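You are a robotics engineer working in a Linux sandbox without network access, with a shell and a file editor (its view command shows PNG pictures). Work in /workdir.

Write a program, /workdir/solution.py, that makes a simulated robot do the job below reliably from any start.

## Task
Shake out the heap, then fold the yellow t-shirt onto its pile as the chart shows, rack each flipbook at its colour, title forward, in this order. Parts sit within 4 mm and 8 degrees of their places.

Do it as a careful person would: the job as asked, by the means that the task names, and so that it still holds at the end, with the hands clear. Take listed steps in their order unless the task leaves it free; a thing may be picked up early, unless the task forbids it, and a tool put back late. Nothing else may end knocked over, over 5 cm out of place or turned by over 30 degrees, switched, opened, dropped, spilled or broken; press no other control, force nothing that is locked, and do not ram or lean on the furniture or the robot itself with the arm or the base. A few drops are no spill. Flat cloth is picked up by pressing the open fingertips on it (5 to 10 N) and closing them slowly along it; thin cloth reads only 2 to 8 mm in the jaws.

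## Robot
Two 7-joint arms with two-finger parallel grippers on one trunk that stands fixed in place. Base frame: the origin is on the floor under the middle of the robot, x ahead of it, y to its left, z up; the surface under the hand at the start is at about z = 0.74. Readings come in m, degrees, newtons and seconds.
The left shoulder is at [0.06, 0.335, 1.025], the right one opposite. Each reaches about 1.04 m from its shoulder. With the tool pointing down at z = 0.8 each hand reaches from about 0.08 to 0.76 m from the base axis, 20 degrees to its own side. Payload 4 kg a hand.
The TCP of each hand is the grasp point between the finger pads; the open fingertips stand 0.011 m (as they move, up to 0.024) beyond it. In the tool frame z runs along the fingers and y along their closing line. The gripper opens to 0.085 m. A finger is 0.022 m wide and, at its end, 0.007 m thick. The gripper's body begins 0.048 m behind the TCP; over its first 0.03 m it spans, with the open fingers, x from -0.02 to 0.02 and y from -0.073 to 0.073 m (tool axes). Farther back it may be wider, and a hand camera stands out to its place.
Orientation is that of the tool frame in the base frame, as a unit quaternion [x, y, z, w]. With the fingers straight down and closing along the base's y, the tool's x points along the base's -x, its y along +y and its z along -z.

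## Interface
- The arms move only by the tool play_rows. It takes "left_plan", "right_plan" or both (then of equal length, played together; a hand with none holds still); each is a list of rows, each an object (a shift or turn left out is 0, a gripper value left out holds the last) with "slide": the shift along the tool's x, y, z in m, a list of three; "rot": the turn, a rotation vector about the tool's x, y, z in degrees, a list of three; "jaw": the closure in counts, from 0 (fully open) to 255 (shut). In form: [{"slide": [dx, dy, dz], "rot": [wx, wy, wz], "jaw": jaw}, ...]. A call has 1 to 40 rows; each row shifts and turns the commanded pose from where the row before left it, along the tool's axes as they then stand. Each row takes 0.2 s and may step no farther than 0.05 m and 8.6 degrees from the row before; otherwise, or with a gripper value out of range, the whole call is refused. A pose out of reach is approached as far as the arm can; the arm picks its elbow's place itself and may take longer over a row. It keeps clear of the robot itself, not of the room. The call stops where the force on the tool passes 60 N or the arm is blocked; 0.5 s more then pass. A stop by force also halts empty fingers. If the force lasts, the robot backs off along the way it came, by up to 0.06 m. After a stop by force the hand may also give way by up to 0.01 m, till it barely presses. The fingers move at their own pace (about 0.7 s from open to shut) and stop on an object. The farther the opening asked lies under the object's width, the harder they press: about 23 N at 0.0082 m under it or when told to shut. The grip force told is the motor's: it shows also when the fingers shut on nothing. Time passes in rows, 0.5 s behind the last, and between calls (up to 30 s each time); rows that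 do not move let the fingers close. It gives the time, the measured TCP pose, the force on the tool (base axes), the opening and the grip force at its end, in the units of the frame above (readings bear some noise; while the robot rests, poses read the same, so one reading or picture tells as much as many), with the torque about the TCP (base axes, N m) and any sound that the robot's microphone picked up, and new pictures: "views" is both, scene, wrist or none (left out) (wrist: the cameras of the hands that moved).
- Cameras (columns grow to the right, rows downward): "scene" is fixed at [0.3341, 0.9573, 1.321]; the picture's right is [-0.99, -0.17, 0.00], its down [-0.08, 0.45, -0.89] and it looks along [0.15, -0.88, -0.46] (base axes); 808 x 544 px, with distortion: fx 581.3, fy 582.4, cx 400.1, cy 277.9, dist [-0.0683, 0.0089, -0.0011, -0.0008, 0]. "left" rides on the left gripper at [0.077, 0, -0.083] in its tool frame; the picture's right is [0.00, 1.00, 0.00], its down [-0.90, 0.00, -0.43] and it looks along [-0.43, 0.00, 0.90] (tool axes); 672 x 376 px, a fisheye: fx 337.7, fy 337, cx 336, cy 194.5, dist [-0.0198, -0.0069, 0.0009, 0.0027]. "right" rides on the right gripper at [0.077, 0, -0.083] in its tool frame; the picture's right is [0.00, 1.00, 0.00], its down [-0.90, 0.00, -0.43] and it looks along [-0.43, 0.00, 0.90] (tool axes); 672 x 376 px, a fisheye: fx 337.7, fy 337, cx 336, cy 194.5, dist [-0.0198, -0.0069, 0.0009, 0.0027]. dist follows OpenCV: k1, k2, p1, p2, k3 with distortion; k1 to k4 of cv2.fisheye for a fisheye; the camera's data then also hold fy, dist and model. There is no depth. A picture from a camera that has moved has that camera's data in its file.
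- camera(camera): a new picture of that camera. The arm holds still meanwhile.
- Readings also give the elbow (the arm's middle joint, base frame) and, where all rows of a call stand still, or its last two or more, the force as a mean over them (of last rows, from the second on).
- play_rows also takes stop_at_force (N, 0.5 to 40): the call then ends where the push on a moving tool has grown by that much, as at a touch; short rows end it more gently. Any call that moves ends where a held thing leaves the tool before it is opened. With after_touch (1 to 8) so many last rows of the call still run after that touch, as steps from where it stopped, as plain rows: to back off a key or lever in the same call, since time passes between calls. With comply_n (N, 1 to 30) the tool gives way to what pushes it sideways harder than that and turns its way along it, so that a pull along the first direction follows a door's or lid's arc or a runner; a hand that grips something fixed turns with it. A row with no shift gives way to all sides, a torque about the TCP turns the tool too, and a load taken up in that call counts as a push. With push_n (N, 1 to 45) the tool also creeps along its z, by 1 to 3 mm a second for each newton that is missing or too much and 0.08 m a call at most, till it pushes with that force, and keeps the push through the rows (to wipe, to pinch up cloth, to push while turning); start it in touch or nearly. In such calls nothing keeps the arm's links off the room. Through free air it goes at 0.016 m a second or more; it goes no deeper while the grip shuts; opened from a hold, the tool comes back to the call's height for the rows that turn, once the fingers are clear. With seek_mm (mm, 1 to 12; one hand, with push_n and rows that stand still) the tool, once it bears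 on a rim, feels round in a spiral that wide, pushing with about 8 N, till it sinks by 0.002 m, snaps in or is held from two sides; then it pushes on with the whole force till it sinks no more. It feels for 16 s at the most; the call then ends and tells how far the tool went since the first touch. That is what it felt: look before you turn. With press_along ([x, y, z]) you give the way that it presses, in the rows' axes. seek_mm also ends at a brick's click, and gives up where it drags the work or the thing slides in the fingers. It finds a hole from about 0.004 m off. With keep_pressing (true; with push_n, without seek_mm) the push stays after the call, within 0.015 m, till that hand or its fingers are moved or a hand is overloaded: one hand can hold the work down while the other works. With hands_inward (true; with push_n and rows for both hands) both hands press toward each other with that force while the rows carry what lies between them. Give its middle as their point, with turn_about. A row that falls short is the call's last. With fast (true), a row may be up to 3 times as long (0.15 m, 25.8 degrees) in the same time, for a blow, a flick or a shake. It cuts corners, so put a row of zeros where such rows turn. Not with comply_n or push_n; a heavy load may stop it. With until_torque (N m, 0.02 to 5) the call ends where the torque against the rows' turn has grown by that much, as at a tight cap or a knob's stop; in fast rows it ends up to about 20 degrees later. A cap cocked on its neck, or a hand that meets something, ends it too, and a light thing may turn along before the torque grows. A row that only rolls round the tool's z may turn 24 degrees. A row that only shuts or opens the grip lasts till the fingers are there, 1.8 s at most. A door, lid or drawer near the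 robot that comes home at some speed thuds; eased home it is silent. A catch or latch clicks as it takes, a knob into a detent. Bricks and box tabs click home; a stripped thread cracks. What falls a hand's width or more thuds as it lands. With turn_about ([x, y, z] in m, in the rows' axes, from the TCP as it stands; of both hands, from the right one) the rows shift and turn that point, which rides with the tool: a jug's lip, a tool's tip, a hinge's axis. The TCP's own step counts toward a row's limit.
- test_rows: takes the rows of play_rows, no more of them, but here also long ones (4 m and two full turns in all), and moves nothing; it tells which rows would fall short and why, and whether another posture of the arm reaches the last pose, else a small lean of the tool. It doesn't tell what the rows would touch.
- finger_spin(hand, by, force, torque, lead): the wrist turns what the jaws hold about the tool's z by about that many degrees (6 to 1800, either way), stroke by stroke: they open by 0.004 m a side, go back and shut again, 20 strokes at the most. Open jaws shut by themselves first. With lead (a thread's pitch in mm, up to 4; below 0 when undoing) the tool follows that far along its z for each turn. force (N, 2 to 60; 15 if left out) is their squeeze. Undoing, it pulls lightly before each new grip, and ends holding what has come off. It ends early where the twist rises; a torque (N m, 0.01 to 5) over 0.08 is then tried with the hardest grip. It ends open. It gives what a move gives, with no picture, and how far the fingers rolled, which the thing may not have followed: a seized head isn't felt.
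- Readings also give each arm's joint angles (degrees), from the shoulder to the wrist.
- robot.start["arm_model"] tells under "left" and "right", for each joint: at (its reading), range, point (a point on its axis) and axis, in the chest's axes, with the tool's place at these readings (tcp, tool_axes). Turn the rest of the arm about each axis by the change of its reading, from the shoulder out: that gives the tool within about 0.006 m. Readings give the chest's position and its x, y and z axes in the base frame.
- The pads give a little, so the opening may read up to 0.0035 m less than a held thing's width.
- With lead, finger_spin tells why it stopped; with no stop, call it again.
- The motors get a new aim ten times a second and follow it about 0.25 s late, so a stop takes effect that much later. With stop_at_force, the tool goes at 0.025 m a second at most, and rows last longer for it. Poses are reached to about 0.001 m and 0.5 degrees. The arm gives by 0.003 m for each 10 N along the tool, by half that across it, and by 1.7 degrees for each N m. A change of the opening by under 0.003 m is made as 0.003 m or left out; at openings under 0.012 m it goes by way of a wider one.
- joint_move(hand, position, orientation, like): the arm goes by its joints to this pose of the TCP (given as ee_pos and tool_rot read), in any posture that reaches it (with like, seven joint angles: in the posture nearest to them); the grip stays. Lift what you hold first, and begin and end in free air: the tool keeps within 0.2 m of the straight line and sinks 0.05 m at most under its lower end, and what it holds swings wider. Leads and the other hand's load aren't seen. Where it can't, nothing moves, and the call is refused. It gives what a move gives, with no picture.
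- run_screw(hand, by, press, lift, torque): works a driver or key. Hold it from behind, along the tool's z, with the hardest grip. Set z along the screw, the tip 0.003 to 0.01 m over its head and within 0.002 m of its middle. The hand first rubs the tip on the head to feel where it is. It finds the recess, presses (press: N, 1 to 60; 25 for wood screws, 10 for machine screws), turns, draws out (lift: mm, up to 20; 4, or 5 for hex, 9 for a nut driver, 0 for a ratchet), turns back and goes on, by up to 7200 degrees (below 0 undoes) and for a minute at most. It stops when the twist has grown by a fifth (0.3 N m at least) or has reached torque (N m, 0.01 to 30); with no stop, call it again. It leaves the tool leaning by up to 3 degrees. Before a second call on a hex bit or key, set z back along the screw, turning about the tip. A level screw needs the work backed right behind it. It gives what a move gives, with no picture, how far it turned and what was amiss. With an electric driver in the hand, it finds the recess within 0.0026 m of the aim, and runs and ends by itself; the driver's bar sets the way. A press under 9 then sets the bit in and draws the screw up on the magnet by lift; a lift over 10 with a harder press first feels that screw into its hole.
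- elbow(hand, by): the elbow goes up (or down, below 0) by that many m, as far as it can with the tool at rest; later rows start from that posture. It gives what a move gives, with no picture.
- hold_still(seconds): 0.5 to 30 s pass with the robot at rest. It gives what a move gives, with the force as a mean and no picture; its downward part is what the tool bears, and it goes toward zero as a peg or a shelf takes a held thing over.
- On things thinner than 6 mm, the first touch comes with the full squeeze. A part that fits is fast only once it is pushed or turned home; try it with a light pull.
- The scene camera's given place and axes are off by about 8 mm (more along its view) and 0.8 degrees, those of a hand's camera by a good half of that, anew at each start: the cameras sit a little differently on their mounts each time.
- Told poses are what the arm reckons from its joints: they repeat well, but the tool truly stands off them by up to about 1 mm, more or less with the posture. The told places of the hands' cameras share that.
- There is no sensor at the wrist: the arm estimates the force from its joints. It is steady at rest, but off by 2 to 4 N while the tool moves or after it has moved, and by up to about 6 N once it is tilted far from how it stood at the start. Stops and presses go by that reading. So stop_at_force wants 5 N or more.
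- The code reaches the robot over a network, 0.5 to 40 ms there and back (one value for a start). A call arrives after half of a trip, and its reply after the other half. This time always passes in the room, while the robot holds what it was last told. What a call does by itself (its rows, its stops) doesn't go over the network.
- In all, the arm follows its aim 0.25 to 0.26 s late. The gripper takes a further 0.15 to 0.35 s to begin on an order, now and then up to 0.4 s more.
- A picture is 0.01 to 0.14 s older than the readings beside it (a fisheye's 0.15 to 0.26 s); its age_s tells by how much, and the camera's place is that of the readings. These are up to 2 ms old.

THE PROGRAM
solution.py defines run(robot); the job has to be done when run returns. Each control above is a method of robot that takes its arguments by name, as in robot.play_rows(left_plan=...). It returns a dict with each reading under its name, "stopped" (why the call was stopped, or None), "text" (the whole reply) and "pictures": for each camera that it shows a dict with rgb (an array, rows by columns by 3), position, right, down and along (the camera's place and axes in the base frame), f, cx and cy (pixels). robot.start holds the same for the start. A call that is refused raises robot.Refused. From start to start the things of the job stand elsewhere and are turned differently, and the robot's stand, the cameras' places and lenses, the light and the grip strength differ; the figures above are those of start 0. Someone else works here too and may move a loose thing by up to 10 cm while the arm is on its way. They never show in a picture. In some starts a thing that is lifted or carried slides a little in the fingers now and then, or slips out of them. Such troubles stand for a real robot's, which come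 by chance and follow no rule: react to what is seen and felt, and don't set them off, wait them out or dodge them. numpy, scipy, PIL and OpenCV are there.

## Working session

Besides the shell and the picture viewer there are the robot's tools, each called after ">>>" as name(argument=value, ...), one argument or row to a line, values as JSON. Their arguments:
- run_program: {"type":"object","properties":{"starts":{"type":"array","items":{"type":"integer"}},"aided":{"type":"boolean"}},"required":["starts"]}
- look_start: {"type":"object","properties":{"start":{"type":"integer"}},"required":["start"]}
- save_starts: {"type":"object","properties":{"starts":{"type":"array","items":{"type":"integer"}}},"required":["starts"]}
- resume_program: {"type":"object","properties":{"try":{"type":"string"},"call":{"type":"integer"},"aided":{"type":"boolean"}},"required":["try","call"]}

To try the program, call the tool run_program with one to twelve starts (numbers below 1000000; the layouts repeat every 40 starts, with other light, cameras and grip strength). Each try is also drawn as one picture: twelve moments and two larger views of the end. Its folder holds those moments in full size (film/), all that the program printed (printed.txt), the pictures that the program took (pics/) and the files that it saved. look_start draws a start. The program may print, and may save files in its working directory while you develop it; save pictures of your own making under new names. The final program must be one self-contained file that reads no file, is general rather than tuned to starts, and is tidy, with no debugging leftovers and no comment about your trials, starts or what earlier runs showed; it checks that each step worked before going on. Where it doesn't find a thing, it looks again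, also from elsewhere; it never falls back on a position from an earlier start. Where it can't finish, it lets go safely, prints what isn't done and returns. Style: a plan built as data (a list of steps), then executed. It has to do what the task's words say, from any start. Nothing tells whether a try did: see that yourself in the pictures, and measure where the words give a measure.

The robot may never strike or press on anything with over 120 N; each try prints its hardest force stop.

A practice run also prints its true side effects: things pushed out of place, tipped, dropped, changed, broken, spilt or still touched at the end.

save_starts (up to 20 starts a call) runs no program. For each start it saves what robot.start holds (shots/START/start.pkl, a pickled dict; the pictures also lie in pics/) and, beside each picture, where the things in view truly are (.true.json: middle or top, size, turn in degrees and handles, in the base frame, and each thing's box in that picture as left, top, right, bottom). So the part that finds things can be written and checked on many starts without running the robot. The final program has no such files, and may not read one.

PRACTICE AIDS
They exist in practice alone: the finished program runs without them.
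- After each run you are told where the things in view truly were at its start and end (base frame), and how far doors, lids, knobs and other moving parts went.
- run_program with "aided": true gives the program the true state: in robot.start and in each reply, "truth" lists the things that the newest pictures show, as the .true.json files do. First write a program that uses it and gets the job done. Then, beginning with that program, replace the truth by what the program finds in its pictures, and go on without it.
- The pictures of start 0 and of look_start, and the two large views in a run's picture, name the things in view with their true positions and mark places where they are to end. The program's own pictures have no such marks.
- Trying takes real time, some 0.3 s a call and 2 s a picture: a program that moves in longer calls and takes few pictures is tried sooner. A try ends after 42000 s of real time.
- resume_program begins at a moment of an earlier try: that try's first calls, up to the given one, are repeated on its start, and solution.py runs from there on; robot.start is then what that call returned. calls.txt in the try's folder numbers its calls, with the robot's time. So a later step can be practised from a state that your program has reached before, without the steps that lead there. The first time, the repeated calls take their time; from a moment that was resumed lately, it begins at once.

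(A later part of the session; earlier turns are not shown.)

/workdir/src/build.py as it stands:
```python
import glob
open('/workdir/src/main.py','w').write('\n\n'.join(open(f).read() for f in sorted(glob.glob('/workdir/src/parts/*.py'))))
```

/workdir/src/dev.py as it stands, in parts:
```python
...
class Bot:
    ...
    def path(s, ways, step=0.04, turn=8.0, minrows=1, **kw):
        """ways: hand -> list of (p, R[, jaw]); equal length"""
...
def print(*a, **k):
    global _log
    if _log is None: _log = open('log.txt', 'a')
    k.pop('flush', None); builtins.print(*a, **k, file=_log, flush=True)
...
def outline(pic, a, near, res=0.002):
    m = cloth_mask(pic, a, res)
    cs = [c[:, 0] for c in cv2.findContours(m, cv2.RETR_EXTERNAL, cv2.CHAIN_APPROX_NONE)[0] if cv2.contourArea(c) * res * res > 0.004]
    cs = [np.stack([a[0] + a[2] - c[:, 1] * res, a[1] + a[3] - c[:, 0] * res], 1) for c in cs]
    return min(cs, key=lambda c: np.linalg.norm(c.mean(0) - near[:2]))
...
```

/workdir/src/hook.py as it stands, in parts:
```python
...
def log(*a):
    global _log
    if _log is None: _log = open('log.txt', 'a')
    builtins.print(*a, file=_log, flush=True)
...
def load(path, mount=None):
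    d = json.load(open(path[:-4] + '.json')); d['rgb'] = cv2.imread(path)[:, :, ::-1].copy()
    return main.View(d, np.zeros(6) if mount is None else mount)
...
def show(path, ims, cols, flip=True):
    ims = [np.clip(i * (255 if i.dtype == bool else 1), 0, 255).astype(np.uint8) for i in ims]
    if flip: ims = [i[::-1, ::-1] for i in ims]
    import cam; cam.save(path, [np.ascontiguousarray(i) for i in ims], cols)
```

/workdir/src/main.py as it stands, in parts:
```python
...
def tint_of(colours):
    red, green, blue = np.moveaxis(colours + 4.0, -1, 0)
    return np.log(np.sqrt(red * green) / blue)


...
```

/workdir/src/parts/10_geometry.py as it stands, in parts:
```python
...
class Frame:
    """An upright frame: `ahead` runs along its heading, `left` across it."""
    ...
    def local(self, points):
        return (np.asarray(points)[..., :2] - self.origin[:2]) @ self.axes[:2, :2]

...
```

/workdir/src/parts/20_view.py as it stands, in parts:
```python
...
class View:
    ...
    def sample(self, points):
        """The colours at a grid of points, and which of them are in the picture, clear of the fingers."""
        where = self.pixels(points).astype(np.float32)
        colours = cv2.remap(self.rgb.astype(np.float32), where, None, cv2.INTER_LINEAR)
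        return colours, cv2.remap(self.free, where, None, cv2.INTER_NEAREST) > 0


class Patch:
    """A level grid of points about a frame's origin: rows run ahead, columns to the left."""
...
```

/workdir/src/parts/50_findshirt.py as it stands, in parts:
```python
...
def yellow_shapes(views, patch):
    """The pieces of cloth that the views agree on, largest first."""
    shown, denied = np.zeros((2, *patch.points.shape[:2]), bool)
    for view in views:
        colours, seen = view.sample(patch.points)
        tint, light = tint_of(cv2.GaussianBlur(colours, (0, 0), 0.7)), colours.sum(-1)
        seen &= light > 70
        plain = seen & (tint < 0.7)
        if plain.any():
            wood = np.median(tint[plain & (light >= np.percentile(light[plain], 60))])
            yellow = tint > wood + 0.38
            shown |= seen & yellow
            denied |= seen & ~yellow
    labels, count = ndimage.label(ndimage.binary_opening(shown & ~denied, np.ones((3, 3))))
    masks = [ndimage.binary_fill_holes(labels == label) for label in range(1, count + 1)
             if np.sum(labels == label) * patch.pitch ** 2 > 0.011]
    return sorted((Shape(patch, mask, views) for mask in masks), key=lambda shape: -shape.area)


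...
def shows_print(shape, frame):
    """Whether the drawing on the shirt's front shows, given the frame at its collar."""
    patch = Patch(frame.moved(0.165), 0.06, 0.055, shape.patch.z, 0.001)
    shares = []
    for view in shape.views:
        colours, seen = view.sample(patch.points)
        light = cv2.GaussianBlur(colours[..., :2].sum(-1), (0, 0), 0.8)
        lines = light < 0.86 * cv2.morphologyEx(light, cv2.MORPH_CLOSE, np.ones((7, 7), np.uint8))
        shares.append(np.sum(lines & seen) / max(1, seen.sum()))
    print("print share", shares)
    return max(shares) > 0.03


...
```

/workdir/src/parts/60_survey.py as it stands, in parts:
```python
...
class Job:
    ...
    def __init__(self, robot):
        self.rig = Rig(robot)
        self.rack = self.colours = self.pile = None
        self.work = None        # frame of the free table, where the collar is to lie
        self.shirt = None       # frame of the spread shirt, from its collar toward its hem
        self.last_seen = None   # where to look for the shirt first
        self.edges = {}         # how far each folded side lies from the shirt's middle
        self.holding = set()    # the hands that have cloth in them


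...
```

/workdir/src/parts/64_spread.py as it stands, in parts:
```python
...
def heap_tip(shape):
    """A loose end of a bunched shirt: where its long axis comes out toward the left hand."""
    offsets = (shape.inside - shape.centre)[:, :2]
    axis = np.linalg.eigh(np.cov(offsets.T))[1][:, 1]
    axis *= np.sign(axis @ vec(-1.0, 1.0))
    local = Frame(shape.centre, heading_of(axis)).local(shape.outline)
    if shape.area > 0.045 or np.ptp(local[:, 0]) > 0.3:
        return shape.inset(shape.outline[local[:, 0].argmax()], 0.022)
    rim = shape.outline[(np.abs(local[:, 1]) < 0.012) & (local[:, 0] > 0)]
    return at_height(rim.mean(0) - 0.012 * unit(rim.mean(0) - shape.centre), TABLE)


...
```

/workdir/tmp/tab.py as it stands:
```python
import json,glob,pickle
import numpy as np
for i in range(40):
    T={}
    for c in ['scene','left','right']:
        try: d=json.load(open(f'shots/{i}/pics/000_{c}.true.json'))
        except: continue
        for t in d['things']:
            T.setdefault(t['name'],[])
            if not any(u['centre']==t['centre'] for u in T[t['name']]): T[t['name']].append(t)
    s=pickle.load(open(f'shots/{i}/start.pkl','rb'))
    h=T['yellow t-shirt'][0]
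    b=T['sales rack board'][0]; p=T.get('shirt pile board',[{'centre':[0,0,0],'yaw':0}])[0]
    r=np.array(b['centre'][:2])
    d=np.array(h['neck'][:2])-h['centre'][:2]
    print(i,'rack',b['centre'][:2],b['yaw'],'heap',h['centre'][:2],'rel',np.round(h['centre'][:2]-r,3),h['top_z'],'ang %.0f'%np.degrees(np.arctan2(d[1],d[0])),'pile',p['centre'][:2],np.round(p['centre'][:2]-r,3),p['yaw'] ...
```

```bash
cd /workdir; cat src/parts/66_fold.py src/parts/70_books.py src/parts/90_plan.py; cat solution.py; python3 tmp/tab.py | head -45
```

```text
# ---------------------------------------------------------------- folding and stacking

SLEEVE_AT, HEM_AT = 0.13, 0.403


def look_at_shirt(job, ahead, height=0.5, z=TABLE + 0.01):
    shape = observe(job, job.shirt.point(ahead), height=height, z=z)
    if shape is None:
        raise Trouble("the shirt is not where it was")
    job.last_seen = shape.centre
    return shape


def fold_over(job, side, ahead, start, end, rise, clear):
    """Pinch the shirt `start` to one side of its middle and carry that point in an arc to `end`."""
    shirt = job.shirt
    points = [shirt.point(ahead, side * start), shirt.point(ahead, side * end)]
    leans = {hand: lean_for(hand, points, shirt.heading, 3 if ahead < 0.25 else 20) for hand in HANDS}
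    hand = min(HANDS, key=lambda hand: leans[hand] - 15 * (SIDE[hand] == side))
    arc = []
    for share in np.arange(1, 7) / 6:
        across = (start + end) / 2 + (start - end) / 2 * np.cos(np.pi * share)
        spot = shirt.point(ahead, side * across, TABLE + rise * np.sin(np.pi * share) + 0.018 * share)
        arc.append(within_reach(hand, spot, facing(shirt.heading, leans[hand], side * 10 * share)))
    park(job, OTHER[hand])
    pinch(job, {hand: (points[0], facing(shirt.heading, leans[hand]))}, clear=clear)
    carry(job, {hand: arc})
    release(job, {hand: -side * 0.02 * shirt.axes[:, 1]}, jaw=185)


def room_beside(job, side):
    """How far from the shirt's middle a hand can pinch a sleeve, clear of the books or the pile's board."""
    spot = job.shirt.point(SLEEVE_AT)
    if side > 0:
        return -job.rack.local(spot)[1] - 0.07 - 0.082
    return job.pile.local(spot)[1] - 0.115 - 0.023


def fold_side(job, side):
    """Fold one side in: first the sleeve, which takes the side along, then the hem's corner."""
    shirt = job.shirt
    wanted = np.clip(2 * FOLDED_HALF - job.edges.get(-side, FOLDED_HALF), 0.082, 0.1)
    start = min(job.sleeves[side] - 0.008, room_beside(job, side), 0.2)
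    fold_over(job, side, SLEEVE_AT, start, 2 * (wanted + 0.008) - start, 0.07, 0.0015)
    for tucks in range(3):
        shape = look_at_shirt(job, 0.21)
        edges = [shape.side_edge(shirt, at, side) for at in (0.07, 0.13, 0.22, 0.31, HEM_AT)]
        print("edges", side, round(start, 3), round(wanted, 3), np.round(edges, 3))
        if max(edges[:2]) > wanted + 0.022:
            raise Trouble("the sleeve did not fold in")
        if edges[-1] < wanted + 0.004 and max(edges) < wanted + 0.022:
            job.edges[side] = np.median(edges[:4])
            return
        if tucks < 2:
            corner = min(2 * edges[-1] - BODY_HALF + 0.008, edges[-1] - 0.008)
            fold_over(job, side, HEM_AT, corner, 0.018, 0.025, 0.0025)
    raise Trouble("the hem's corner would not fold in")


def fold_hem(job):
    """Take the hem by its corners and lay it down below the collar, turning the hands over with it."""
    shape, shirt = look_at_shirt(job, 0.21), job.shirt
    collar, hem = shape.end_edge(shirt, 0.0, -1, 0.07), shape.end_edge(shirt, 0.0, 1, 0.07)
    start = hem - 0.013
    end = collar + 2 * (FOLDED_LONG + 0.011) - (hem - collar) + 0.013
    middle = (job.edges[1] - job.edges[-1]) / 2
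    grips, arcs = {}, {}
    for hand, side in SIDE.items():
        across = side * (shape.side_edge(shirt, start - 0.011, side) - 0.014)
        point, heading = shirt.point(start, across), shirt.heading - side * 45
        grips[hand] = point, facing(heading, lean_for(hand, [point], heading, 28))
        arcs[hand] = []
        for share in vec(25, 50, 75, 100, 125, 150, 165, 180) / 180:
            ahead = (start + end) / 2 + (start - end) / 2 * np.cos(np.pi * share)
            height = 0.4 * (start - end) * np.sin(np.pi * share) + 0.03 * share
            axes = tilted(facing(heading - side * 75 * share), heading - side * 40 * min(1, 1.5 * share), 28)
            arcs[hand].append((ahead, across, height, axes))
    drift = middle - np.mean([arc[0][1] for arc in arcs.values()])
    ways = {hand: [within_reach(hand, shirt.point(ahead, across + drift * (i + 1) / len(arc), TABLE + height), axes)
                   for i, (ahead, across, height, axes) in enumerate(arc)] for hand, arc in arcs.items()}
    pinch(job, grips, jaw=160, clear=0.003)
    carry(job, ways)
    release(job, {hand: shirt.axes @ vec(-0.02, SIDE[hand] * 0.012, 0) for hand in HANDS}, jaw=185)


def stack_shirt(job):
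    """Lift the folded shirt by the corners of its fold and lay it, turned over, on the pile."""
    shape = look_at_shirt(job, 0.12, 0.4, TABLE + 0.02)
    packet, length, width = box_of(shape, job.shirt.heading)
    print("packet", packet.origin, packet.heading, length, width, shape.area / length / width)
    if abs(length - FOLDED_LONG) > 0.03 or abs(width - 2 * FOLDED_HALF) > 0.03:
        raise Trouble("the folded shirt is not of the chart's size")
    points = {}
    for hand, side in SIDE.items():
        across = side * (shape.side_edge(packet, length / 2 - 0.035, side) - 0.026)
        points[hand] = packet.point(shape.end_edge(packet, across, 1) - 0.011, across)
    half = np.linalg.norm(points["left"] - points["right"]) / 2 + 0.001
    fold = Frame((points["left"] + points["right"]) / 2, packet.heading)
    splay = {"left": 28, "right": 24}

    def both(frame, ahead, z):
        return {hand: within_reach(hand, frame.point(ahead, side * half, z),
                                   facing(frame.heading - side * 90, splay[hand])) for hand, side in SIDE.items()}

    pile, reach = job.pile, length / 2
    cruise = PILE_TOP + length + 0.02
    lift = [both(fold, -0.03, TABLE + 0.08), both(fold, -0.1, TABLE + 0.17), both(fold, -0.13, cruise)]
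    lay = [both(pile, reach + 0.025, cruise), both(pile, reach + 0.025, cruise),
           both(pile, reach + 0.025, PILE_TOP + length - 0.012), both(pile, reach - 0.025, PILE_TOP + length - 0.067),
           both(pile, 0.062 - reach, PILE_TOP + 0.045), both(pile, 0.016 - reach, PILE_TOP + 0.014)]
    grips = {}
    for hand, side in SIDE.items():
        heading = packet.heading - side * 90
        grips[hand] = points[hand], facing(heading, lean_for(hand, [points[hand]], heading, splay[hand]))
    pinch(job, grips, jaw=140, clear=0.004)
    carry(job, {hand: [station[hand] for station in lift + lay[:2]] for hand in HANDS})
    job.rig.follow({hand: [station[hand] for station in lay[2:]] for hand in HANDS}, step=0.035)
    check_hold(job)
    release(job, {hand: pile.axes @ vec(-0.012, SIDE[hand] * 0.005, 0) for hand in HANDS}, jaw=160)
    park(job, "left")
    shape = look_at_pile(job, pile, PILE_TOP + 0.01)
    local = pile.local(shape.outline)
    print("stacked", local.min(0), local.max(0))
# ---------------------------------------------------------------- racking the books

BOOK_JAW, BOOK_GRIP_DEPTH = 48, 0.012


def pocket_of(job, slot):
    """The frame of a pocket and the height of its floor."""
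    ahead, left, dot_z = DOTS[slot]
    return job.rack.moved(ahead + DOT_TO_POCKET, left), dot_z - 0.001


def filled_pockets(job):
    """Look down on the rack, bring its place up to date and tell which pockets hold their books."""
    view = look_down(job, "left", job.rack.moved(0.02), 0.37)
    measured = measure_rack(view, job.rack)
    if measured:
        job.rack = measured[0]
    pockets = [pocket_of(job, slot) for slot in range(len(DOTS))]
    return [find_book(view, pocket, (0.012, 0.007), colour, floor + BOOK_TALL) is not None
            for (pocket, floor), colour in zip(pockets, job.colours)]


def find_standing_book(job, slot):
    for ahead, left in ((-0.15, 0.0), (-0.1, 0.0), (-0.15, -0.12), (-0.15, 0.12)):
        view = look_down(job, "left", job.rack.moved(ahead, left), 0.37)
        book = find_book(view, job.rack.moved(-0.16, left), (0.09, 0.09), job.colours[slot], BOARD_TOP + BOOK_TALL)
        if book:
            return book
    raise Trouble("the book is not to be seen")


def seat_book(job, seat, axes, pocket):
    """Lower the held book into a pocket, trying to either side where it meets the rim."""
    rig = job.rig
    for ahead, left in ((0, 0), (0.004, 0), (-0.004, 0), (0, 0.002), (0, -0.002), (0.009, 0), (-0.009, 0)):
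        spot = seat + pocket.axes @ vec(ahead, left, 0)
        rig.move({"left": (spot + (POCKET_DEPTH + 0.012) * UP, axes)}, step=0.03)
        for force in (10, 14):
            rig.move({"left": (spot - 0.002 * UP, axes)}, stop_at_force=force)
            short = rig.pose("left")[0][2] - seat[2]
            print("short", short)
            if short < POCKET_DEPTH / 2:
                return True
        rig.move({"left": rig.shifted("left", 0.008 * UP)})
    return False


def carry_book(job, slot, book):
    rig = job.rig
    pocket, floor = pocket_of(job, slot)
    held = BOOK_TALL - BOOK_GRIP_DEPTH
    grip, seat = book.point(0, 0, BOARD_TOP + held), pocket.point(0, 0, floor + held)
    cruise = max(BOARD_TOP, floor - 0.02) + BOOK_TALL + 0.015 + held
    lean = lean_for("left", [at_height(seat, cruise - FINGER_TIP)], pocket.heading)
    take, put = facing(book.heading, lean), facing(pocket.heading, lean)
    rig.travel("left", grip + 0.1 * UP, take)
    rig.follow({"left": [(grip + 0.04 * UP, take, BOOK_JAW)] * 2})
    if rig.move({"left": (grip, take)}, stop_at_force=10):
        raise Trouble("the fingers met something beside the book")
    rig.jaws({"left": SHUT})
    if abs(rig.opening("left") - BOOK_WIDE) > 0.006:
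        raise Trouble("the book is not in the fingers")
    way = [(grip + 0.025 * UP, take), (at_height(grip, cruise), take), (at_height(seat, cruise), put)]
    rig.follow({"left": way + [(seat + 0.04 * UP, put)]}, step=0.03)
    seated = seat_book(job, seat, put, pocket)
    if not seated:
        rig.follow({"left": way[::-1]}, step=0.03)
        rig.move({"left": (grip, take)}, stop_at_force=12)
    rig.jaws({"left": BOOK_JAW + 12})
    rig.follow({"left": [rig.shifted("left", 0.07 * UP), (*rig.shifted("left", 0.08 * UP), OPEN)]})
    if not seated:
        raise Trouble("the book would not go into its pocket")


def rack_book(job, slot):
    if not filled_pockets(job)[slot]:
        carry_book(job, slot, find_standing_book(job, slot))


def check_rack(job):
    filled = filled_pockets(job)
    if not all(filled):
        raise Trouble(f"{filled.count(False)} of the pockets lack their books")
# ---------------------------------------------------------------- the plan

def clear_hands(job):
    for hand in HANDS:
        park(job, hand)


# A step is tried up to `tries` times, each time from the step named `again_from`.
Step = namedtuple("Step", "name action needs tries again_from", defaults=(None,))

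FIND_RACK, FIND_PILE = "find the rack", "find the pile"
SPREAD = "shake the shirt out and spread it face down"
LEFT_IN, RIGHT_IN, HEM_UP = "fold the left side in", "fold the right side in", "fold the hem up"
BOOKS = [f"rack the book of pocket {slot + 1}" for slot in range(len(DOTS))]

PLAN = [
    Step(FIND_RACK, survey_rack, None, 2),
    Step(FIND_PILE, survey_pile, FIND_RACK, 2),
    Step(SPREAD, spread_shirt, FIND_PILE, 4),
    Step(LEFT_IN, partial(fold_side, side=1), SPREAD, 3, SPREAD),
    Step(RIGHT_IN, partial(fold_side, side=-1), LEFT_IN, 3, SPREAD),
    Step(HEM_UP, fold_hem, RIGHT_IN, 3, SPREAD),
    Step("turn the shirt over onto its pile", stack_shirt, HEM_UP, 3, SPREAD),
    *(Step(name, partial(rack_book, slot=slot), FIND_RACK, 4) for slot, name in enumerate(BOOKS)),
    Step("check the rack", check_rack, FIND_RACK, 2, BOOKS[0]),
    Step("take the hands clear", clear_hands, FIND_PILE, 2),
]


def execute(job, plan):
    """Run the steps in order; returns the names of those that are not done."""
    names = [step.name for step in plan]
    done, failures, index = {None}, Counter(), 0
    while index < len(plan):
        step = plan[index]
        index += 1
        done.discard(step.name)
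        if step.needs not in done or failures[step.name] >= step.tries:
            continue
        try:
            step.action(job)
            done.add(step.name)
        except Trouble as trouble:
            print(f"Trouble at '{step.name}': {trouble}")
            let_go(job)
            failures[step.name] += 1
            if failures[step.name] < step.tries:
                index = names.index(step.again_from or step.name)
    return [name for name in names if name not in done]


def run(robot):
    undone = execute(Job(robot), PLAN)
    print("Not done: " + "; ".join(undone) if undone else "All steps are done.")
import sys; sys.path.insert(0,'/workdir/src')
from hook import *
def run(robot):
    install(); job = Job(robot); rig = job.rig
    try:
        k = np.array([t for t in truth(start_no()) if t['name']=='sales rack board'][0]['centre'])
        look_down(job, 'right', Frame(vec(0.6, -0.35)), 0.52)
        survey_rack(job); log('RACK', job.rack.origin - k, job.rack.heading)
        for slot in range(6):
            log('RACKED?', is_racked(job, slot), job.rack.origin - k)
            carry_book(job, slot, find_standing_book(job, slot))
        for slot in range(6): log('RACKED?', is_racked(job, slot))
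    except Exception: log(traceback.format_exc())
0 rack [0.495, 0.405] -90.0 heap [0.77, -0.256] rel [ 0.275 -0.661] 0.86 ang -175 pile [0.516, -0.298] [ 0.021 -0.703] -93.0 cam [0.33 0.96 1.32] L [0.46 0.43 1.09] R [ 0.37 -0.04  1.05]
1 rack [0.595, 0.355] -90.0 heap [0.913, -0.327] rel [ 0.318 -0.682] 0.86 ang 164 pile [0.575, -0.346] [-0.02  -0.701] -98.0 cam [0.19 1.2  1.4 ] L [0.46 0.28 1.01] R [ 0.45 -0.09  1.03]
2 rack [0.395, 0.205] -90.0 heap [0.696, -0.458] rel [ 0.301 -0.663] 0.86 ang -178 pile [0.365, -0.534] [-0.03  -0.739] -92.0 cam [0.04 0.74 1.24] L [0.49 0.24 1.01] R [ 0.49 -0.24  1.03]
3 rack [0.495, 0.305] -90.0 heap [0.831, -0.368] rel [ 0.336 -0.673] 0.86 ang -178 pile [0.466, -0.464] [-0.029 -0.769] -88.0 cam [0.18 1.2  1.36] L [0.41 0.2  1.09] R [ 0.53 -0.13  1.01]
4 rack [0.445, 0.205] -90.0 heap [0.753, -0.478] rel [ 0.308 -0.683] 0.86 ang 177 pile [0, 0] [-0.445 -0.205] 0 cam [ 0.14 -0.99  1.11] L [0.5  0.21 1.03] R [ 0.43 -0.15  1.09]
5 rack [0.545, 0.355] -90.0 heap [0.844, -0.342] rel [ 0.299 -0.697] 0.86 ang -176 pile [0.529, -0.382] [-0.016 -0.737] -88.0 cam [0.3  0.94 1.19] L [0.44 0.33 1.05] R [ 0.52 -0.15  1.01]
6 rack [0.445, 0.355] -90.0 heap [0.756, -0.337] rel [ 0.311 -0.692] 0.86 ang 174 pile [0.442, -0.353] [-0.003 -0.708] -82.0 cam [0.37 0.97 1.24] L [0.45 0.31 1.08] R [ 0.37 -0.04  1.05]
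7 rack [0.445, 0.255] -90.0 heap [0.723, -0.424] rel [ 0.278 -0.679] 0.86 ang 164 pile [0.423, -0.424] [-0.022 -0.679] -87.0 cam [ 0.03 -0.84  1.27] L [0.5  0.22 1.02] R [ 0.44 -0.12  1.07]
8 rack [0.445, 0.255] -90.0 heap [0.772, -0.417] rel [ 0.327 -0.672] 0.86 ang -162 pile [0, 0] [-0.445 -0.255] 0 cam [0.22 1.17 1.39] L [0.46 0.28 1.05] R [ 0.44 -0.13  1.08]
9 rack [0.395, 0.205] -90.0 heap [0.682, -0.485] rel [ 0.287 -0.69 ] 0.86 ang 169 pile [0, 0] [-0.395 -0.205] 0 cam [0.15 0.78 1.23] L [0.42 0.18 1.07] R [ 0.43 -0.17  1.08]
10 rack [0.495, 0.305] -90.0 heap [0.786, -0.368] rel [ 0.291 -0.673] 0.86 ang -173 pile [0.502, -0.456] [ 0.007 -0.761] -87.0 cam [0.18 0.84 1.28] L [0.4  0.23 1.11] R [ 0.52 -0.14  1.03]
11 rack [0.445, 0.255] -90.0 heap [0.74, -0.44] rel [ 0.295 -0.695] 0.86 ang 179 pile [0, 0] [-0.445 -0.255] 0 cam [-0.08  0.7   1.15] L [0.48 0.26 1.05] R [ 0.43 -0.16  1.08]
12 rack [0.445, 0.355] -90.0 heap [0.775, -0.267] rel [ 0.33  -0.622] 0.86 ang 179 pile [0.416, -0.321] [-0.029 -0.676] -85.0 cam [0.25 0.94 1.28] L [0.4  0.36 1.09] R [ 0.53 -0.12  1.02]
13 rack [0.495, 0.305] -90.0 heap [0.819, -0.384] rel [ 0.324 -0.689] 0.86 ang 156 pile [0, 0] [-0.495 -0.305] 0 cam [0.32 1.21 1.47] L [0.48 0.25 1.08] R [ 0.44 -0.14  1.11]
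14 rack [0.545, 0.355] -90.0 heap [0.88, -0.279] rel [ 0.335 -0.634] 0.86 ang -172 pile [0.528, -0.34] [-0.017 -0.695] -93.0 cam [0.41 1.01 1.15] L [0.53 0.41 1.05] R [ 0.45 -0.09  1.06]
15 rack [0.595, 0.305] -90.0 heap [0.896, -0.317] rel [ 0.301 -0.622] 0.86 ang 167 pile [0, 0] [-0.595 -0.305] 0 cam [0.06 1.05 1.35] L [0.44 0.32 1.1 ] R [ 0.44 -0.14  1.06]
16 rack [0.495, 0.305] -90.0 heap [0.779, -0.39] rel [ 0.284 -0.695] 0.86 ang 160 pile [0, 0] [-0.495 -0.305] 0 cam [0.55 1.27 1.3 ] L [0.46 0.29 1.06] R [ 0.45 -0.09  1.09]
17 rack [0.495, 0.305] -90.0 heap [0.831, -0.361] rel [ 0.336 -0.666] 0.86 ang -172 pile [0.511, -0.4] [ 0.016 -0.705] -89.0 cam [0.2  0.88 1.19] L [0.43 0.33 1.11] R [ 0.51 -0.18  1.04]
18 rack [0.495, 0.005] -90.0 heap [0.791, -0.638] rel [ 0.296 -0.643] 0.86 ang 162 pile [0.489, -0.697] [-0.006 -0.702] -101.0 cam [0.23 0.54 1.3 ] L [0.37 0.02 1.01] R [ 0.5  -0.52  1.03]
19 rack [0.545, 0.205] -90.0 heap [0.85, -0.476] rel [ 0.305 -0.681] 0.86 ang 169 pile [0, 0] [-0.545 -0.205] 0 cam [0.4  0.77 1.3 ] L [0.44 0.13 1.08] R [ 0.44 -0.15  1.07]
20 rack [0.595, 0.205] -90.0 heap [0.916, -0.438] rel [ 0.321 -0.643] 0.86 ang -159 pile [0, 0] [-0.595 -0.205] 0 cam [0.33 0.78 1.24] L [0.44 0.14 1.08] R [ 0.43 -0.17  1.07]
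21 rack [0.395, 0.205] -90.0 heap [0.714, -0.437] rel [ 0.319 -0.642] 0.86 ang -166 pile [0.375, -0.457] [-0.02  -0.662] -90.0 cam [ 0.18 -0.98  1.1 ] L [0.43 0.16 1.06] R [ 0.49 -0.24  1.05]
22 rack [0.495, 0.355] -90.0 heap [0.782, -0.336] rel [ 0.287 -0.691] 0.86 ang -176 pile [0.488, -0.305] [-0.007 -0.66 ] -79.0 cam [ 0.16 -0.83  1.13] L [0.45 0.31 1.06] R [ 0.45 -0.11  1.11]
23 rack [0.495, 0.305] -90.0 heap [0.84, -0.33] rel [ 0.345 -0.635] 0.86 ang 156 pile [0, 0] [-0.495 -0.305] 0 cam [0.29 0.92 1.23] L [0.49 0.24 1.07] R [ 0.45 -0.08  1.1 ]
24 rack [0.395, 0.605] -90.0 heap [0.697, -0.028] rel [ 0.302 -0.633] 0.86 ang -169 pile [0.361, -0.073] [-0.034 -0.678] -92.0 cam [-0.28  0.9   1.18] L [0.39 0.59 1.04] R [0.38 0.   1.08]
25 rack [0.395, 0.205] -90.0 heap [0.704, -0.482] rel [ 0.309 -0.687] 0.86 ang 179 pile [0, 0] [-0.395 -0.205] 0 cam [ 0.17 -1.33  1.34] L [0.42 0.18 1.08] R [ 0.49 -0.25  1.07]
26 rack [0.545, 0.355] -90.0 heap [0.872, -0.326] rel [ 0.327 -0.681] 0.86 ang 160 pile [0.563, -0.377] [ 0.018 -0.732] -88.0 cam [0.37 1.31 1.28] L [0.44 0.31 1.07] R [ 0.53 -0.13  1.03]
27 rack [0.495, 0.305] -90.0 heap [0.792, -0.355] rel [ 0.297 -0.66 ] 0.86 ang -159 pile [0.478, -0.403] [-0.017 -0.708] -79.0 cam [ 0.15 -0.83  1.13] L [0.51 0.37 1.02] R [ 0.44 -0.12  1.07]
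28 rack [0.545, 0.355] -90.0 heap [0.846, -0.267] rel [ 0.301 -0.622] 0.86 ang 164 pile [0.556, -0.292] [ 0.011 -0.647] -94.0 cam [ 0.74 -0.82  1.11] L [0.47 0.28 1.05] R [ 0.44 -0.12  1.05]
29 rack [0.495, 0.205] -90.0 heap [0.775, -0.456] rel [ 0.28  -0.661] 0.86 ang -175 pile [0.477, -0.515] [-0.018 -0.72 ] -82.0 cam [0.3  0.77 1.29] L [0.42 0.18 1.11] R [ 0.5  -0.21  1.03]
30 rack [0.445, 0.255] -90.0 heap [0.743, -0.407] rel [ 0.298 -0.662] 0.86 ang -162 pile [0, 0] [-0.445 -0.255] 0 cam [-0.04  0.73  1.15] L [0.47 0.27 1.03] R [ 0.43 -0.16  1.07]
31 rack [0.595, 0.255] -90.0 heap [0.935, -0.409] rel [ 0.34  -0.664] 0.86 ang 168 pile [0, 0] [-0.595 -0.255] 0 cam [0.61 0.88 1.26] L [0.48 0.26 1.05] R [ 0.52 -0.14  1.03]
32 rack [0.445, 0.355] -90.0 heap [0.763, -0.325] rel [ 0.318 -0.68 ] 0.86 ang -178 pile [0.444, -0.366] [-0.001 -0.721] -78.0 cam [-0.08  0.8   1.25] L [0.45 0.31 1.09] R [ 0.45 -0.09  1.06]
33 rack [0.445, 0.155] -90.0 heap [0.746, -0.499] rel [ 0.301 -0.654] 0.86 ang 168 pile [0.446, -0.517] [ 0.001 -0.672] -88.0 cam [0.25 1.86 1.81] L [0.53 0.14 1.02] R [ 0.45 -0.31  1.08]
34 rack [0.445, 0.155] -90.0 heap [0.711, -0.451] rel [ 0.266 -0.606] 0.86 ang 179 pile [0, 0] [-0.445 -0.155] 0 cam [-0.24  0.3   1.3 ] L [0.44 0.13 1.04] R [ 0.49 -0.24  1.06]
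35 rack [0.545, 0.405] -90.0 heap [0.893, -0.229] rel [ 0.348 -0.634] 0.86 ang 176 pile [0, 0] [-0.545 -0.405] 0 cam [ 0.02 -1.06  1.13] L [0.5  0.4  1.05] R [ 0.37 -0.04  1.09]
36 rack [0.495, 0.305] -90.0 heap [0.794, -0.391] rel [ 0.299 -0.696] 0.86 ang -172 pile [0, 0] [-0.495 -0.305] 0 cam [0.33 0.88 1.23] L [0.46 0.28 1.09] R [ 0.44 -0.12  1.11]
37 rack [0.395, 0.705] -90.0 heap [0.724, 0.074] rel [ 0.329 -0.631] 0.86 ang -167 pile [0.376, 0.01] [-0.019 -0.695] -92.0 cam [-0.3   1.46  1.19] L [0.38 0.52 1.02] R [0.37 0.05 1.08]
38 rack [0.495, 0.305] -90.0 heap [0.787, -0.389] rel [ 0.292 -0.694] 0.86 ang 167 pile [0, 0] [-0.495 -0.305] 0 cam [-0.06 -1.14  1.33] L [0.45 0.31 1.07] R [ 0.45 -0.09  1.07]
39 rack [0.395, 0.405] -90.0 heap [0.721, -0.231] rel [ 0.326 -0.636] 0.86 ang 177 pile [0.37, -0.247] [-0.025 -0.652] -85.0 cam [0.46 0.99 1.31] L [0.47 0.43 1.02] R [0.37 0.03 1.08]
```

```bash
cd /workdir; cat tmp/t4.py; ls runs; cat runs/018_start47/solution.py | head -120
```

```text
import sys; sys.path.insert(0,'/workdir/src')
from hook import *
import glob
ims=[]
def draw(sh,pts=(),col=(255,0,0)):
    im=sh.views[0].sample(sh.patch.points)[0].copy()
    def cell(p): l=sh.patch.frame.local(p); return (int(round((l[1]-sh.patch.left[0])/sh.patch.pitch)),int(round((l[0]-sh.patch.ahead[0])/sh.patch.pitch)))
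    for p in sh.outline: im[cell(p)[::-1]]=(0,0,255)
    for p in pts: cv2.circle(im,cell(p),3,col,-1)
    return im
for s in (7,47,87,39,79,6,46,32):
    v=load(sorted(glob.glob(f'runs/008_start{s}/pics/*_right.png'))[-1])
    T={t['name']:t for t in truth(s)}
    if 'shirt pile board' in T: v.hide(Frame(vec(*T['shirt pile board']['centre']),T['shirt pile board']['yaw']+90),0.13,0.108,PILE_TOP)
    sh=yellow_shapes([v],Patch(Frame(v.place),0.3,0.33,0.744,0.002))[0]
    print(s,end=' '); h=find_hem(sh,0)
    if h: flat_frame(sh,h)
    shows_print(sh,Frame(sh.centre).moved(-0.165))
    ims.append(draw(sh,[h.point(0,u) for u in (-.153,0,.153)] if h else []))
v=load(sorted(glob.glob('runs/009_start47/pics/*_right.png'))[-1]); sh=yellow_shapes([v],Patch(Frame(v.place),0.3,0.33,0.744,0.002))[0]
f=flat_frame(sh,find_hem(sh,0)); shows_print(sh,f); ims.append(draw(sh,[f.point(0)]))
for s,fn in [(s,f'runs/006_start{s}/pics/009_right.png') for s in (1,4,7,8,18,37)]+[(s,f'runs/020_start{s}/pics/'+sorted(os.listdir(f'runs/020_start{s}/pics'))[-1]) for s in (20,18,31,37)]:
    v=load(fn); t=[t for t in truth(s) if t['name']=='yellow t-shirt'][0]
    shs=yellow_shapes([v],Patch(Frame(t['centre']),0.16,0.16,0.744,0.002)); sh=shs[0]
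    sl,neck,c=vec(*t['own_corners'][2]),vec(*t['neck']),vec(*t['centre']); gl=sl+0.3*(neck-sl); gl+=0.008*unit(gl-c)
    p=heap_tip(sh); print(s,'tip err',p-gl,sh.area)
    if len(ims)<12: ims.append(cv2.resize(draw(sh,[p]),None,fx=1.8,fy=1.8))
for s in (47,32,18,37,20,2,31,13):
    v=load(f'runs/020_start{s}/pics/006_right.png') if os.path.exists(f'runs/020_start{s}/pics/006_right.png') else load(sorted(glob.glob(f'runs/020_start{s}/pics/*_right.png'))[1])
    shs=yellow_shapes([v],Patch(Frame(v.place),0.4,0.65,PILE_TOP-0.015,0.002)); print(s,[(np.round(x.centre[:2],2),round(x.area,3),round(on_grey(x),2)) for x in shs])
show('tmp/m.png',ims,4)
002_start1
004_start0
005_start0
006_start1
006_start18
006_start37
006_start4
006_start7
006_start8
007_start0
007_start39
007_start4
007_start7
007_start8
008_start32
008_start39
008_start46
008_start47
008_start6
008_start7
008_start79
008_start87
009_start47
010_start47
011_start47
012_start47
013_start47
014_start47
015_start47
016_start47
017_start47
018_start47
019_start47
020_start13
020_start18
020_start2
020_start20
020_start31
020_start32
020_start37
020_start47
021_start18
021_start2
021_start31
021_start37
import sys; sys.path.insert(0,'/workdir/src')
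from dev import *
from dev import print
import cam
def watch(b, h, name, c, z=0.75, hw=0.27):
    pic = b.snap(h); t = b.shirt(); a = (c[0], c[1], hw, hw)
    cam.save(name + '.png', [cam.grid(ortho(pic, *a, z=z, res=hw / 270), *a, hw / 270, 0.05)], 1)
    return t
def E(a, d): return Rot.from_euler(a, d, degrees=True).as_matrix()
def run(robot):
    b = Bot(robot); print('wall', time.time())
    def ori(sg, side, fwd, yaw=0): return rz(yaw) @ E('y', -fwd) @ E('x', -sg * side) @ facing(-sg * 90, 0)
    gl, gr = V(0.491, -0.002, TABLE), V(0.501, -0.168, TABLE)
    Rl, Rr = ori(1, 28, 0), ori(-1, 22, 0)
    two(b, [((tcp_at(gl, Rl, 0.14), Rl, 140), (tcp_at(gr, Rr, 0.14), Rr, 140))], step=0.1, turn=16, fast=True)
    two(b, [((tcp_at(gl, Rl, 0.03), Rl), (tcp_at(gr, Rr, 0.03), Rr)), ((tcp_at(gl, Rl, 0.003), Rl), (tcp_at(gr, Rr, 0.003), Rr))], step=0.04)
    b.jaws({'left': 255, 'right': 255})
    half = np.linalg.norm(gl - gr) / 2 + 0.002; C = (gl + gr) / 2
    def both(c, z, yaw, sl=28, fwd=0):
        n = dirn(yaw + 90); A, B = ori(1, sl, fwd, yaw), ori(-1, 22, fwd, yaw)
        return (tcp_at(c + half * n, A, z), A), (tcp_at(c - half * n, B, z), B)
    two(b, [both(C - V(0.03, 0, 0), 0.08, 2), both(C - V(0.10, 0, 0), 0.17, 2), both(C - V(0.15, 0, 0), 0.22, 2), both(C - V(0.15, 0, 0), 0.30, 2)], step=0.04)
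    b.snap('scene')
    P = V(0.418, -0.429, 0.791); ax = dirn(5); H = 0.051
    two(b, [both(P + 0.14 * ax, 0.30, 5, 45, 20)] * 3, step=0.035)
    b.snap('scene'); b.shirt()
    two(b, [both(P + 0.14 * ax, H + 0.20, 5, 45, 20), both(P + 0.09 * ax, H + 0.15, 5, 40, 15), both(P - 0.05 * ax, H + 0.045, 5, 30, 5), both(P - 0.10 * ax, H + 0.014, 5)], step=0.03)
    b.snap('scene')
    b.jaws({'left': 160, 'right': 160})
    up = lambda h, d: (b.pose(h)[0] + d, b.pose(h)[1])
    va = aim(P + V(0, 0, 0.36), P, V(0, -1, 0))
    b.path({'left': [up('left', V(-0.005, 0.04, 0.08)), (V(0.42, 0.05, 1.08), facing(-30, 20))], 'right': [up('right', V(-0.005, -0.03, 0.08)), (*va, 0)]}, step=0.08, turn=16, fast=True)
    watch(b, 'right', 'b', P, 0.81, 0.17); b.snap('scene')
    print('wall', time.time())
```

```bash
cd /workdir; cat > tmp/t5.py <<'E'
import sys; sys.path.insert(0,'/workdir/src')
from hook import *
import glob
ims=[]
for s in (6,46,7,87):
    v=load(sorted(glob.glob(f'runs/008_start{s}/pics/*_right.png'))[-1])
    p=Patch(Frame(v.place),0.3,0.33,0.744,0.002)
    c,seen=v.sample(p.points); t=tint_of(cv2.GaussianBlur(c,(0,0),0.7))
    ims+= [c, np.repeat(np.clip(t*200,0,255)[...,None],3,2), np.repeat(np.clip(128+300*np.log((c[...,1]+4)/(c[...,0]+4)),0,255)[...,None],3,2)]
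    print(s, 'wood', np.median(c[seen&(t<0.5)],0), np.median(t[seen&(t<0.7)]), 'shirt', np.median(c[seen&(t>0.7)],0), 'sat', np.percentile(c[seen&(c[...,1]>245)],[5,50,95],axis=0) if (seen&(c[...,1]>245)).any() else None)
show('tmp/m.png',ims,6)
E
python3 tmp/t5.py
```

```text
6 wood [246.1387 223.4263 169.959 ] 0.30197197 shirt [246.3574 203.4375  77.8047] sat [[251.6572 245.6321 148.1631]
 [254.4609 252.9053 220.3232]
 [255.     255.     247.4822]]
46 wood [251.5654 229.7383 174.877 ] 0.3012586 shirt [244.5    199.5645  74.8086] sat [[253.8271 245.5469 194.5938]
 [255.     250.75   204.502 ]
 [255.     255.     253.9688]]
7 wood [224.7812 190.6973 144.6543] 0.3510928 shirt [234.0581 182.6104  66.625 ] sat None
87 wood [232.1504 218.7812 182.9468] 0.19690049 shirt [229.5732 196.3535  84.875 ] sat [[243.2859 245.0469 219.95  ]
 [244.5391 245.7773 222.8438]
 [245.6957 247.4701 227.5859]]
```

View /workdir/tmp/m.png

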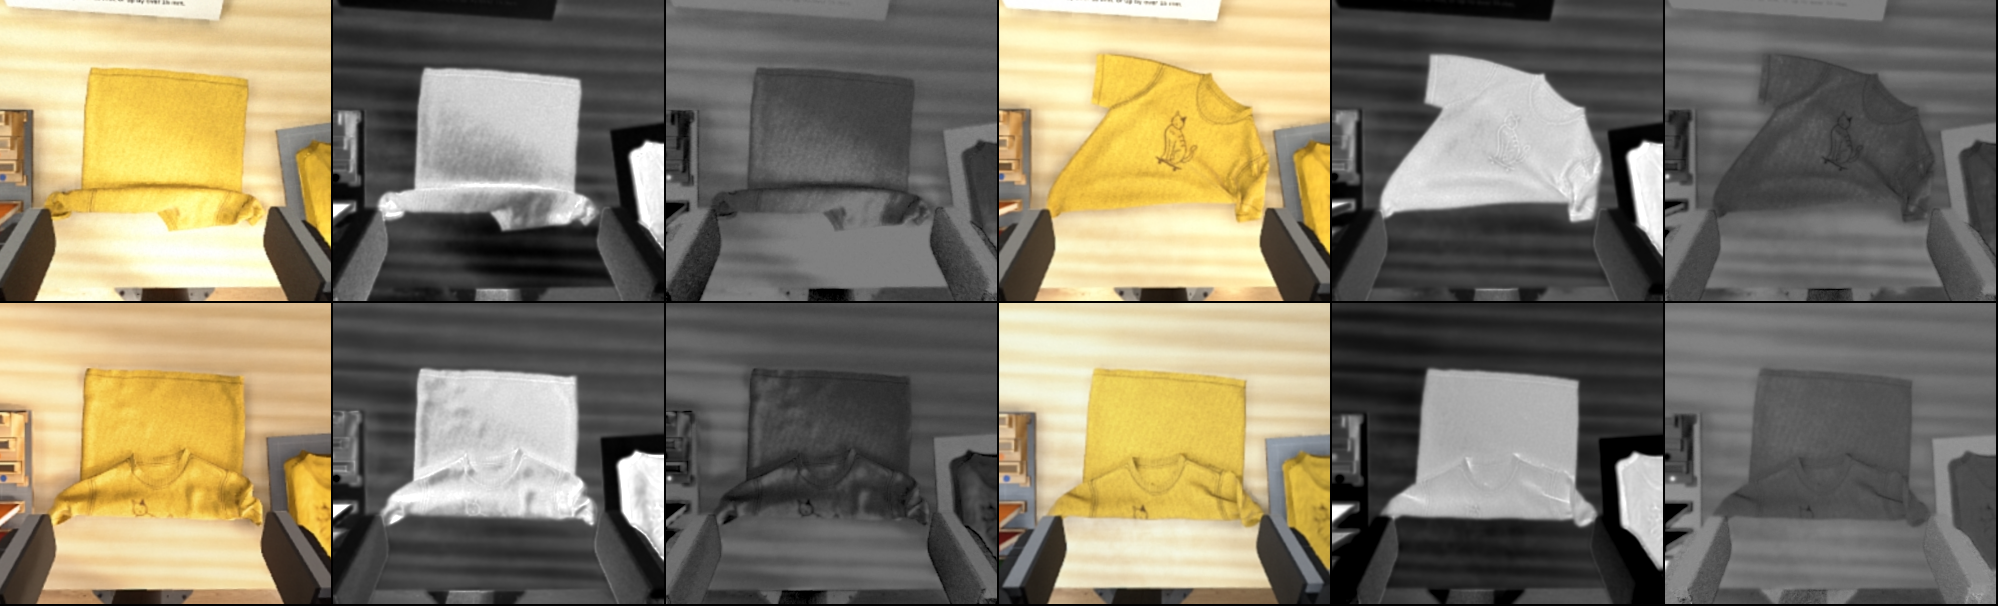

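```bash
cd /workdir; python3 - <<'E'
import re
def sub(f,a,b):
    s=open(f).read(); assert s.count(a)==1,(f,a,s.count(a)); open(f,'w').write(s.replace(a,b))
P='src/parts/'
sub(P+'50_findshirt.py','''            yellow = tint > wood + 0.38
''','''            glare = np.clip((colours[..., 1] - 215) / 40, 0, 1)
            yellow = tint > wood + 0.38 - 0.25 * glare
''')
sub(P+'50_findshirt.py','max(shares) > 0.03','max(shares) > 0.012')
sub(P+'60_survey.py','''        self.edges = {} ''','''        self.sleeves = {}       # how far each sleeve reaches from the shirt's middle
        self.edges = {} ''')
sub(P+'64_spread.py','rim = shape.outline[(np.abs(local[:, 1]) < 0.012) & (local[:, 0] > 0)]','rim = shape.outline[(np.abs(local[:, 1] + 0.008) < 0.012) & (local[:, 0] > 0)]')
E
python3 src/build.py; python3 tmp/t4.py 2>&1 | tail -32
```

```text
39 hem miss 0.0190389776832716
print share [np.float64(0.01429528702255975)]
79 hem miss 0.017762827821094694
print share [np.float64(0.021294021294021293)]
6 hem miss 0.006982144518122526
flat? 0.30400245853709185 [0.013 0.001] [0.16  0.162] [0.16  0.161 0.    0.   ] [0.3803 0.0165 0.    ] -4.131751295451667
print share [np.float64(0.0)]
46 hem miss 0.017294473349791638
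print share [np.float64(0.03305785123966942)]
32 hem miss 0.030109994506333934
print share [np.float64(0.0)]
hem miss 0.0022648133910701806
flat? 0.4348131334462429 [0.027 0.027] [0.2   0.206] [0.154 0.156 0.156 0.154] [ 0.2961 -0.0751  0.    ] -1.4850695139440986
print share [np.float64(0.0)]
1 tip err [-0.0063  0.0038  0.0017] 0.029547999999999998
4 tip err [-0.0035  0.0059  0.0017] 0.028936
7 tip err [-0.0057  0.0047  0.0017] 0.029976
8 tip err [-0.0019  0.0053  0.0016] 0.028852
18 tip err [-0.0053  0.0011  0.0017] 0.031452
37 tip err [-0.0087  0.0031  0.0016] 0.030704
20 tip err [ 0.0002 -0.0048  0.0017] 0.028988
18 tip err [-0.0057  0.0031  0.0017] 0.031348
31 tip err [-0.007   0.0042  0.0017] 0.029764
37 tip err [-0.0086  0.0021  0.0016] 0.031052
47 [(array([ 0.41, -0.4 ]), np.float64(0.028), np.float64(0.79)), (array([ 0.72, -0.42]), np.float64(0.026), np.float64(0.0))]
32 [(array([ 0.44, -0.37]), np.float64(0.038), np.float64(0.77)), (array([ 0.77, -0.33]), np.float64(0.028), np.float64(0.0))]
18 [(array([ 0.51, -0.72]), np.float64(0.029), np.float64(0.63)), (array([ 0.79, -0.63]), np.float64(0.028), np.float64(0.0))]
37 [(array([0.73, 0.07]), np.float64(0.031), np.float64(0.0))]
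20 [(array([ 0.63, -0.51]), np.float64(0.035), np.float64(0.67)), (array([ 0.88, -0.43]), np.float64(0.019), np.float64(0.0))]
2 [(array([ 0.69, -0.45]), np.float64(0.025), np.float64(0.0))]
31 [(array([ 0.6 , -0.49]), np.float64(0.031), np.float64(0.72)), (array([ 0.89, -0.4 ]), np.float64(0.017), np.float64(0.0))]
13 [(array([ 0.52, -0.42]), np.float64(0.028), np.float64(0.85)), (array([ 0.81, -0.38]), np.float64(0.027), np.float64(0.0))]
```

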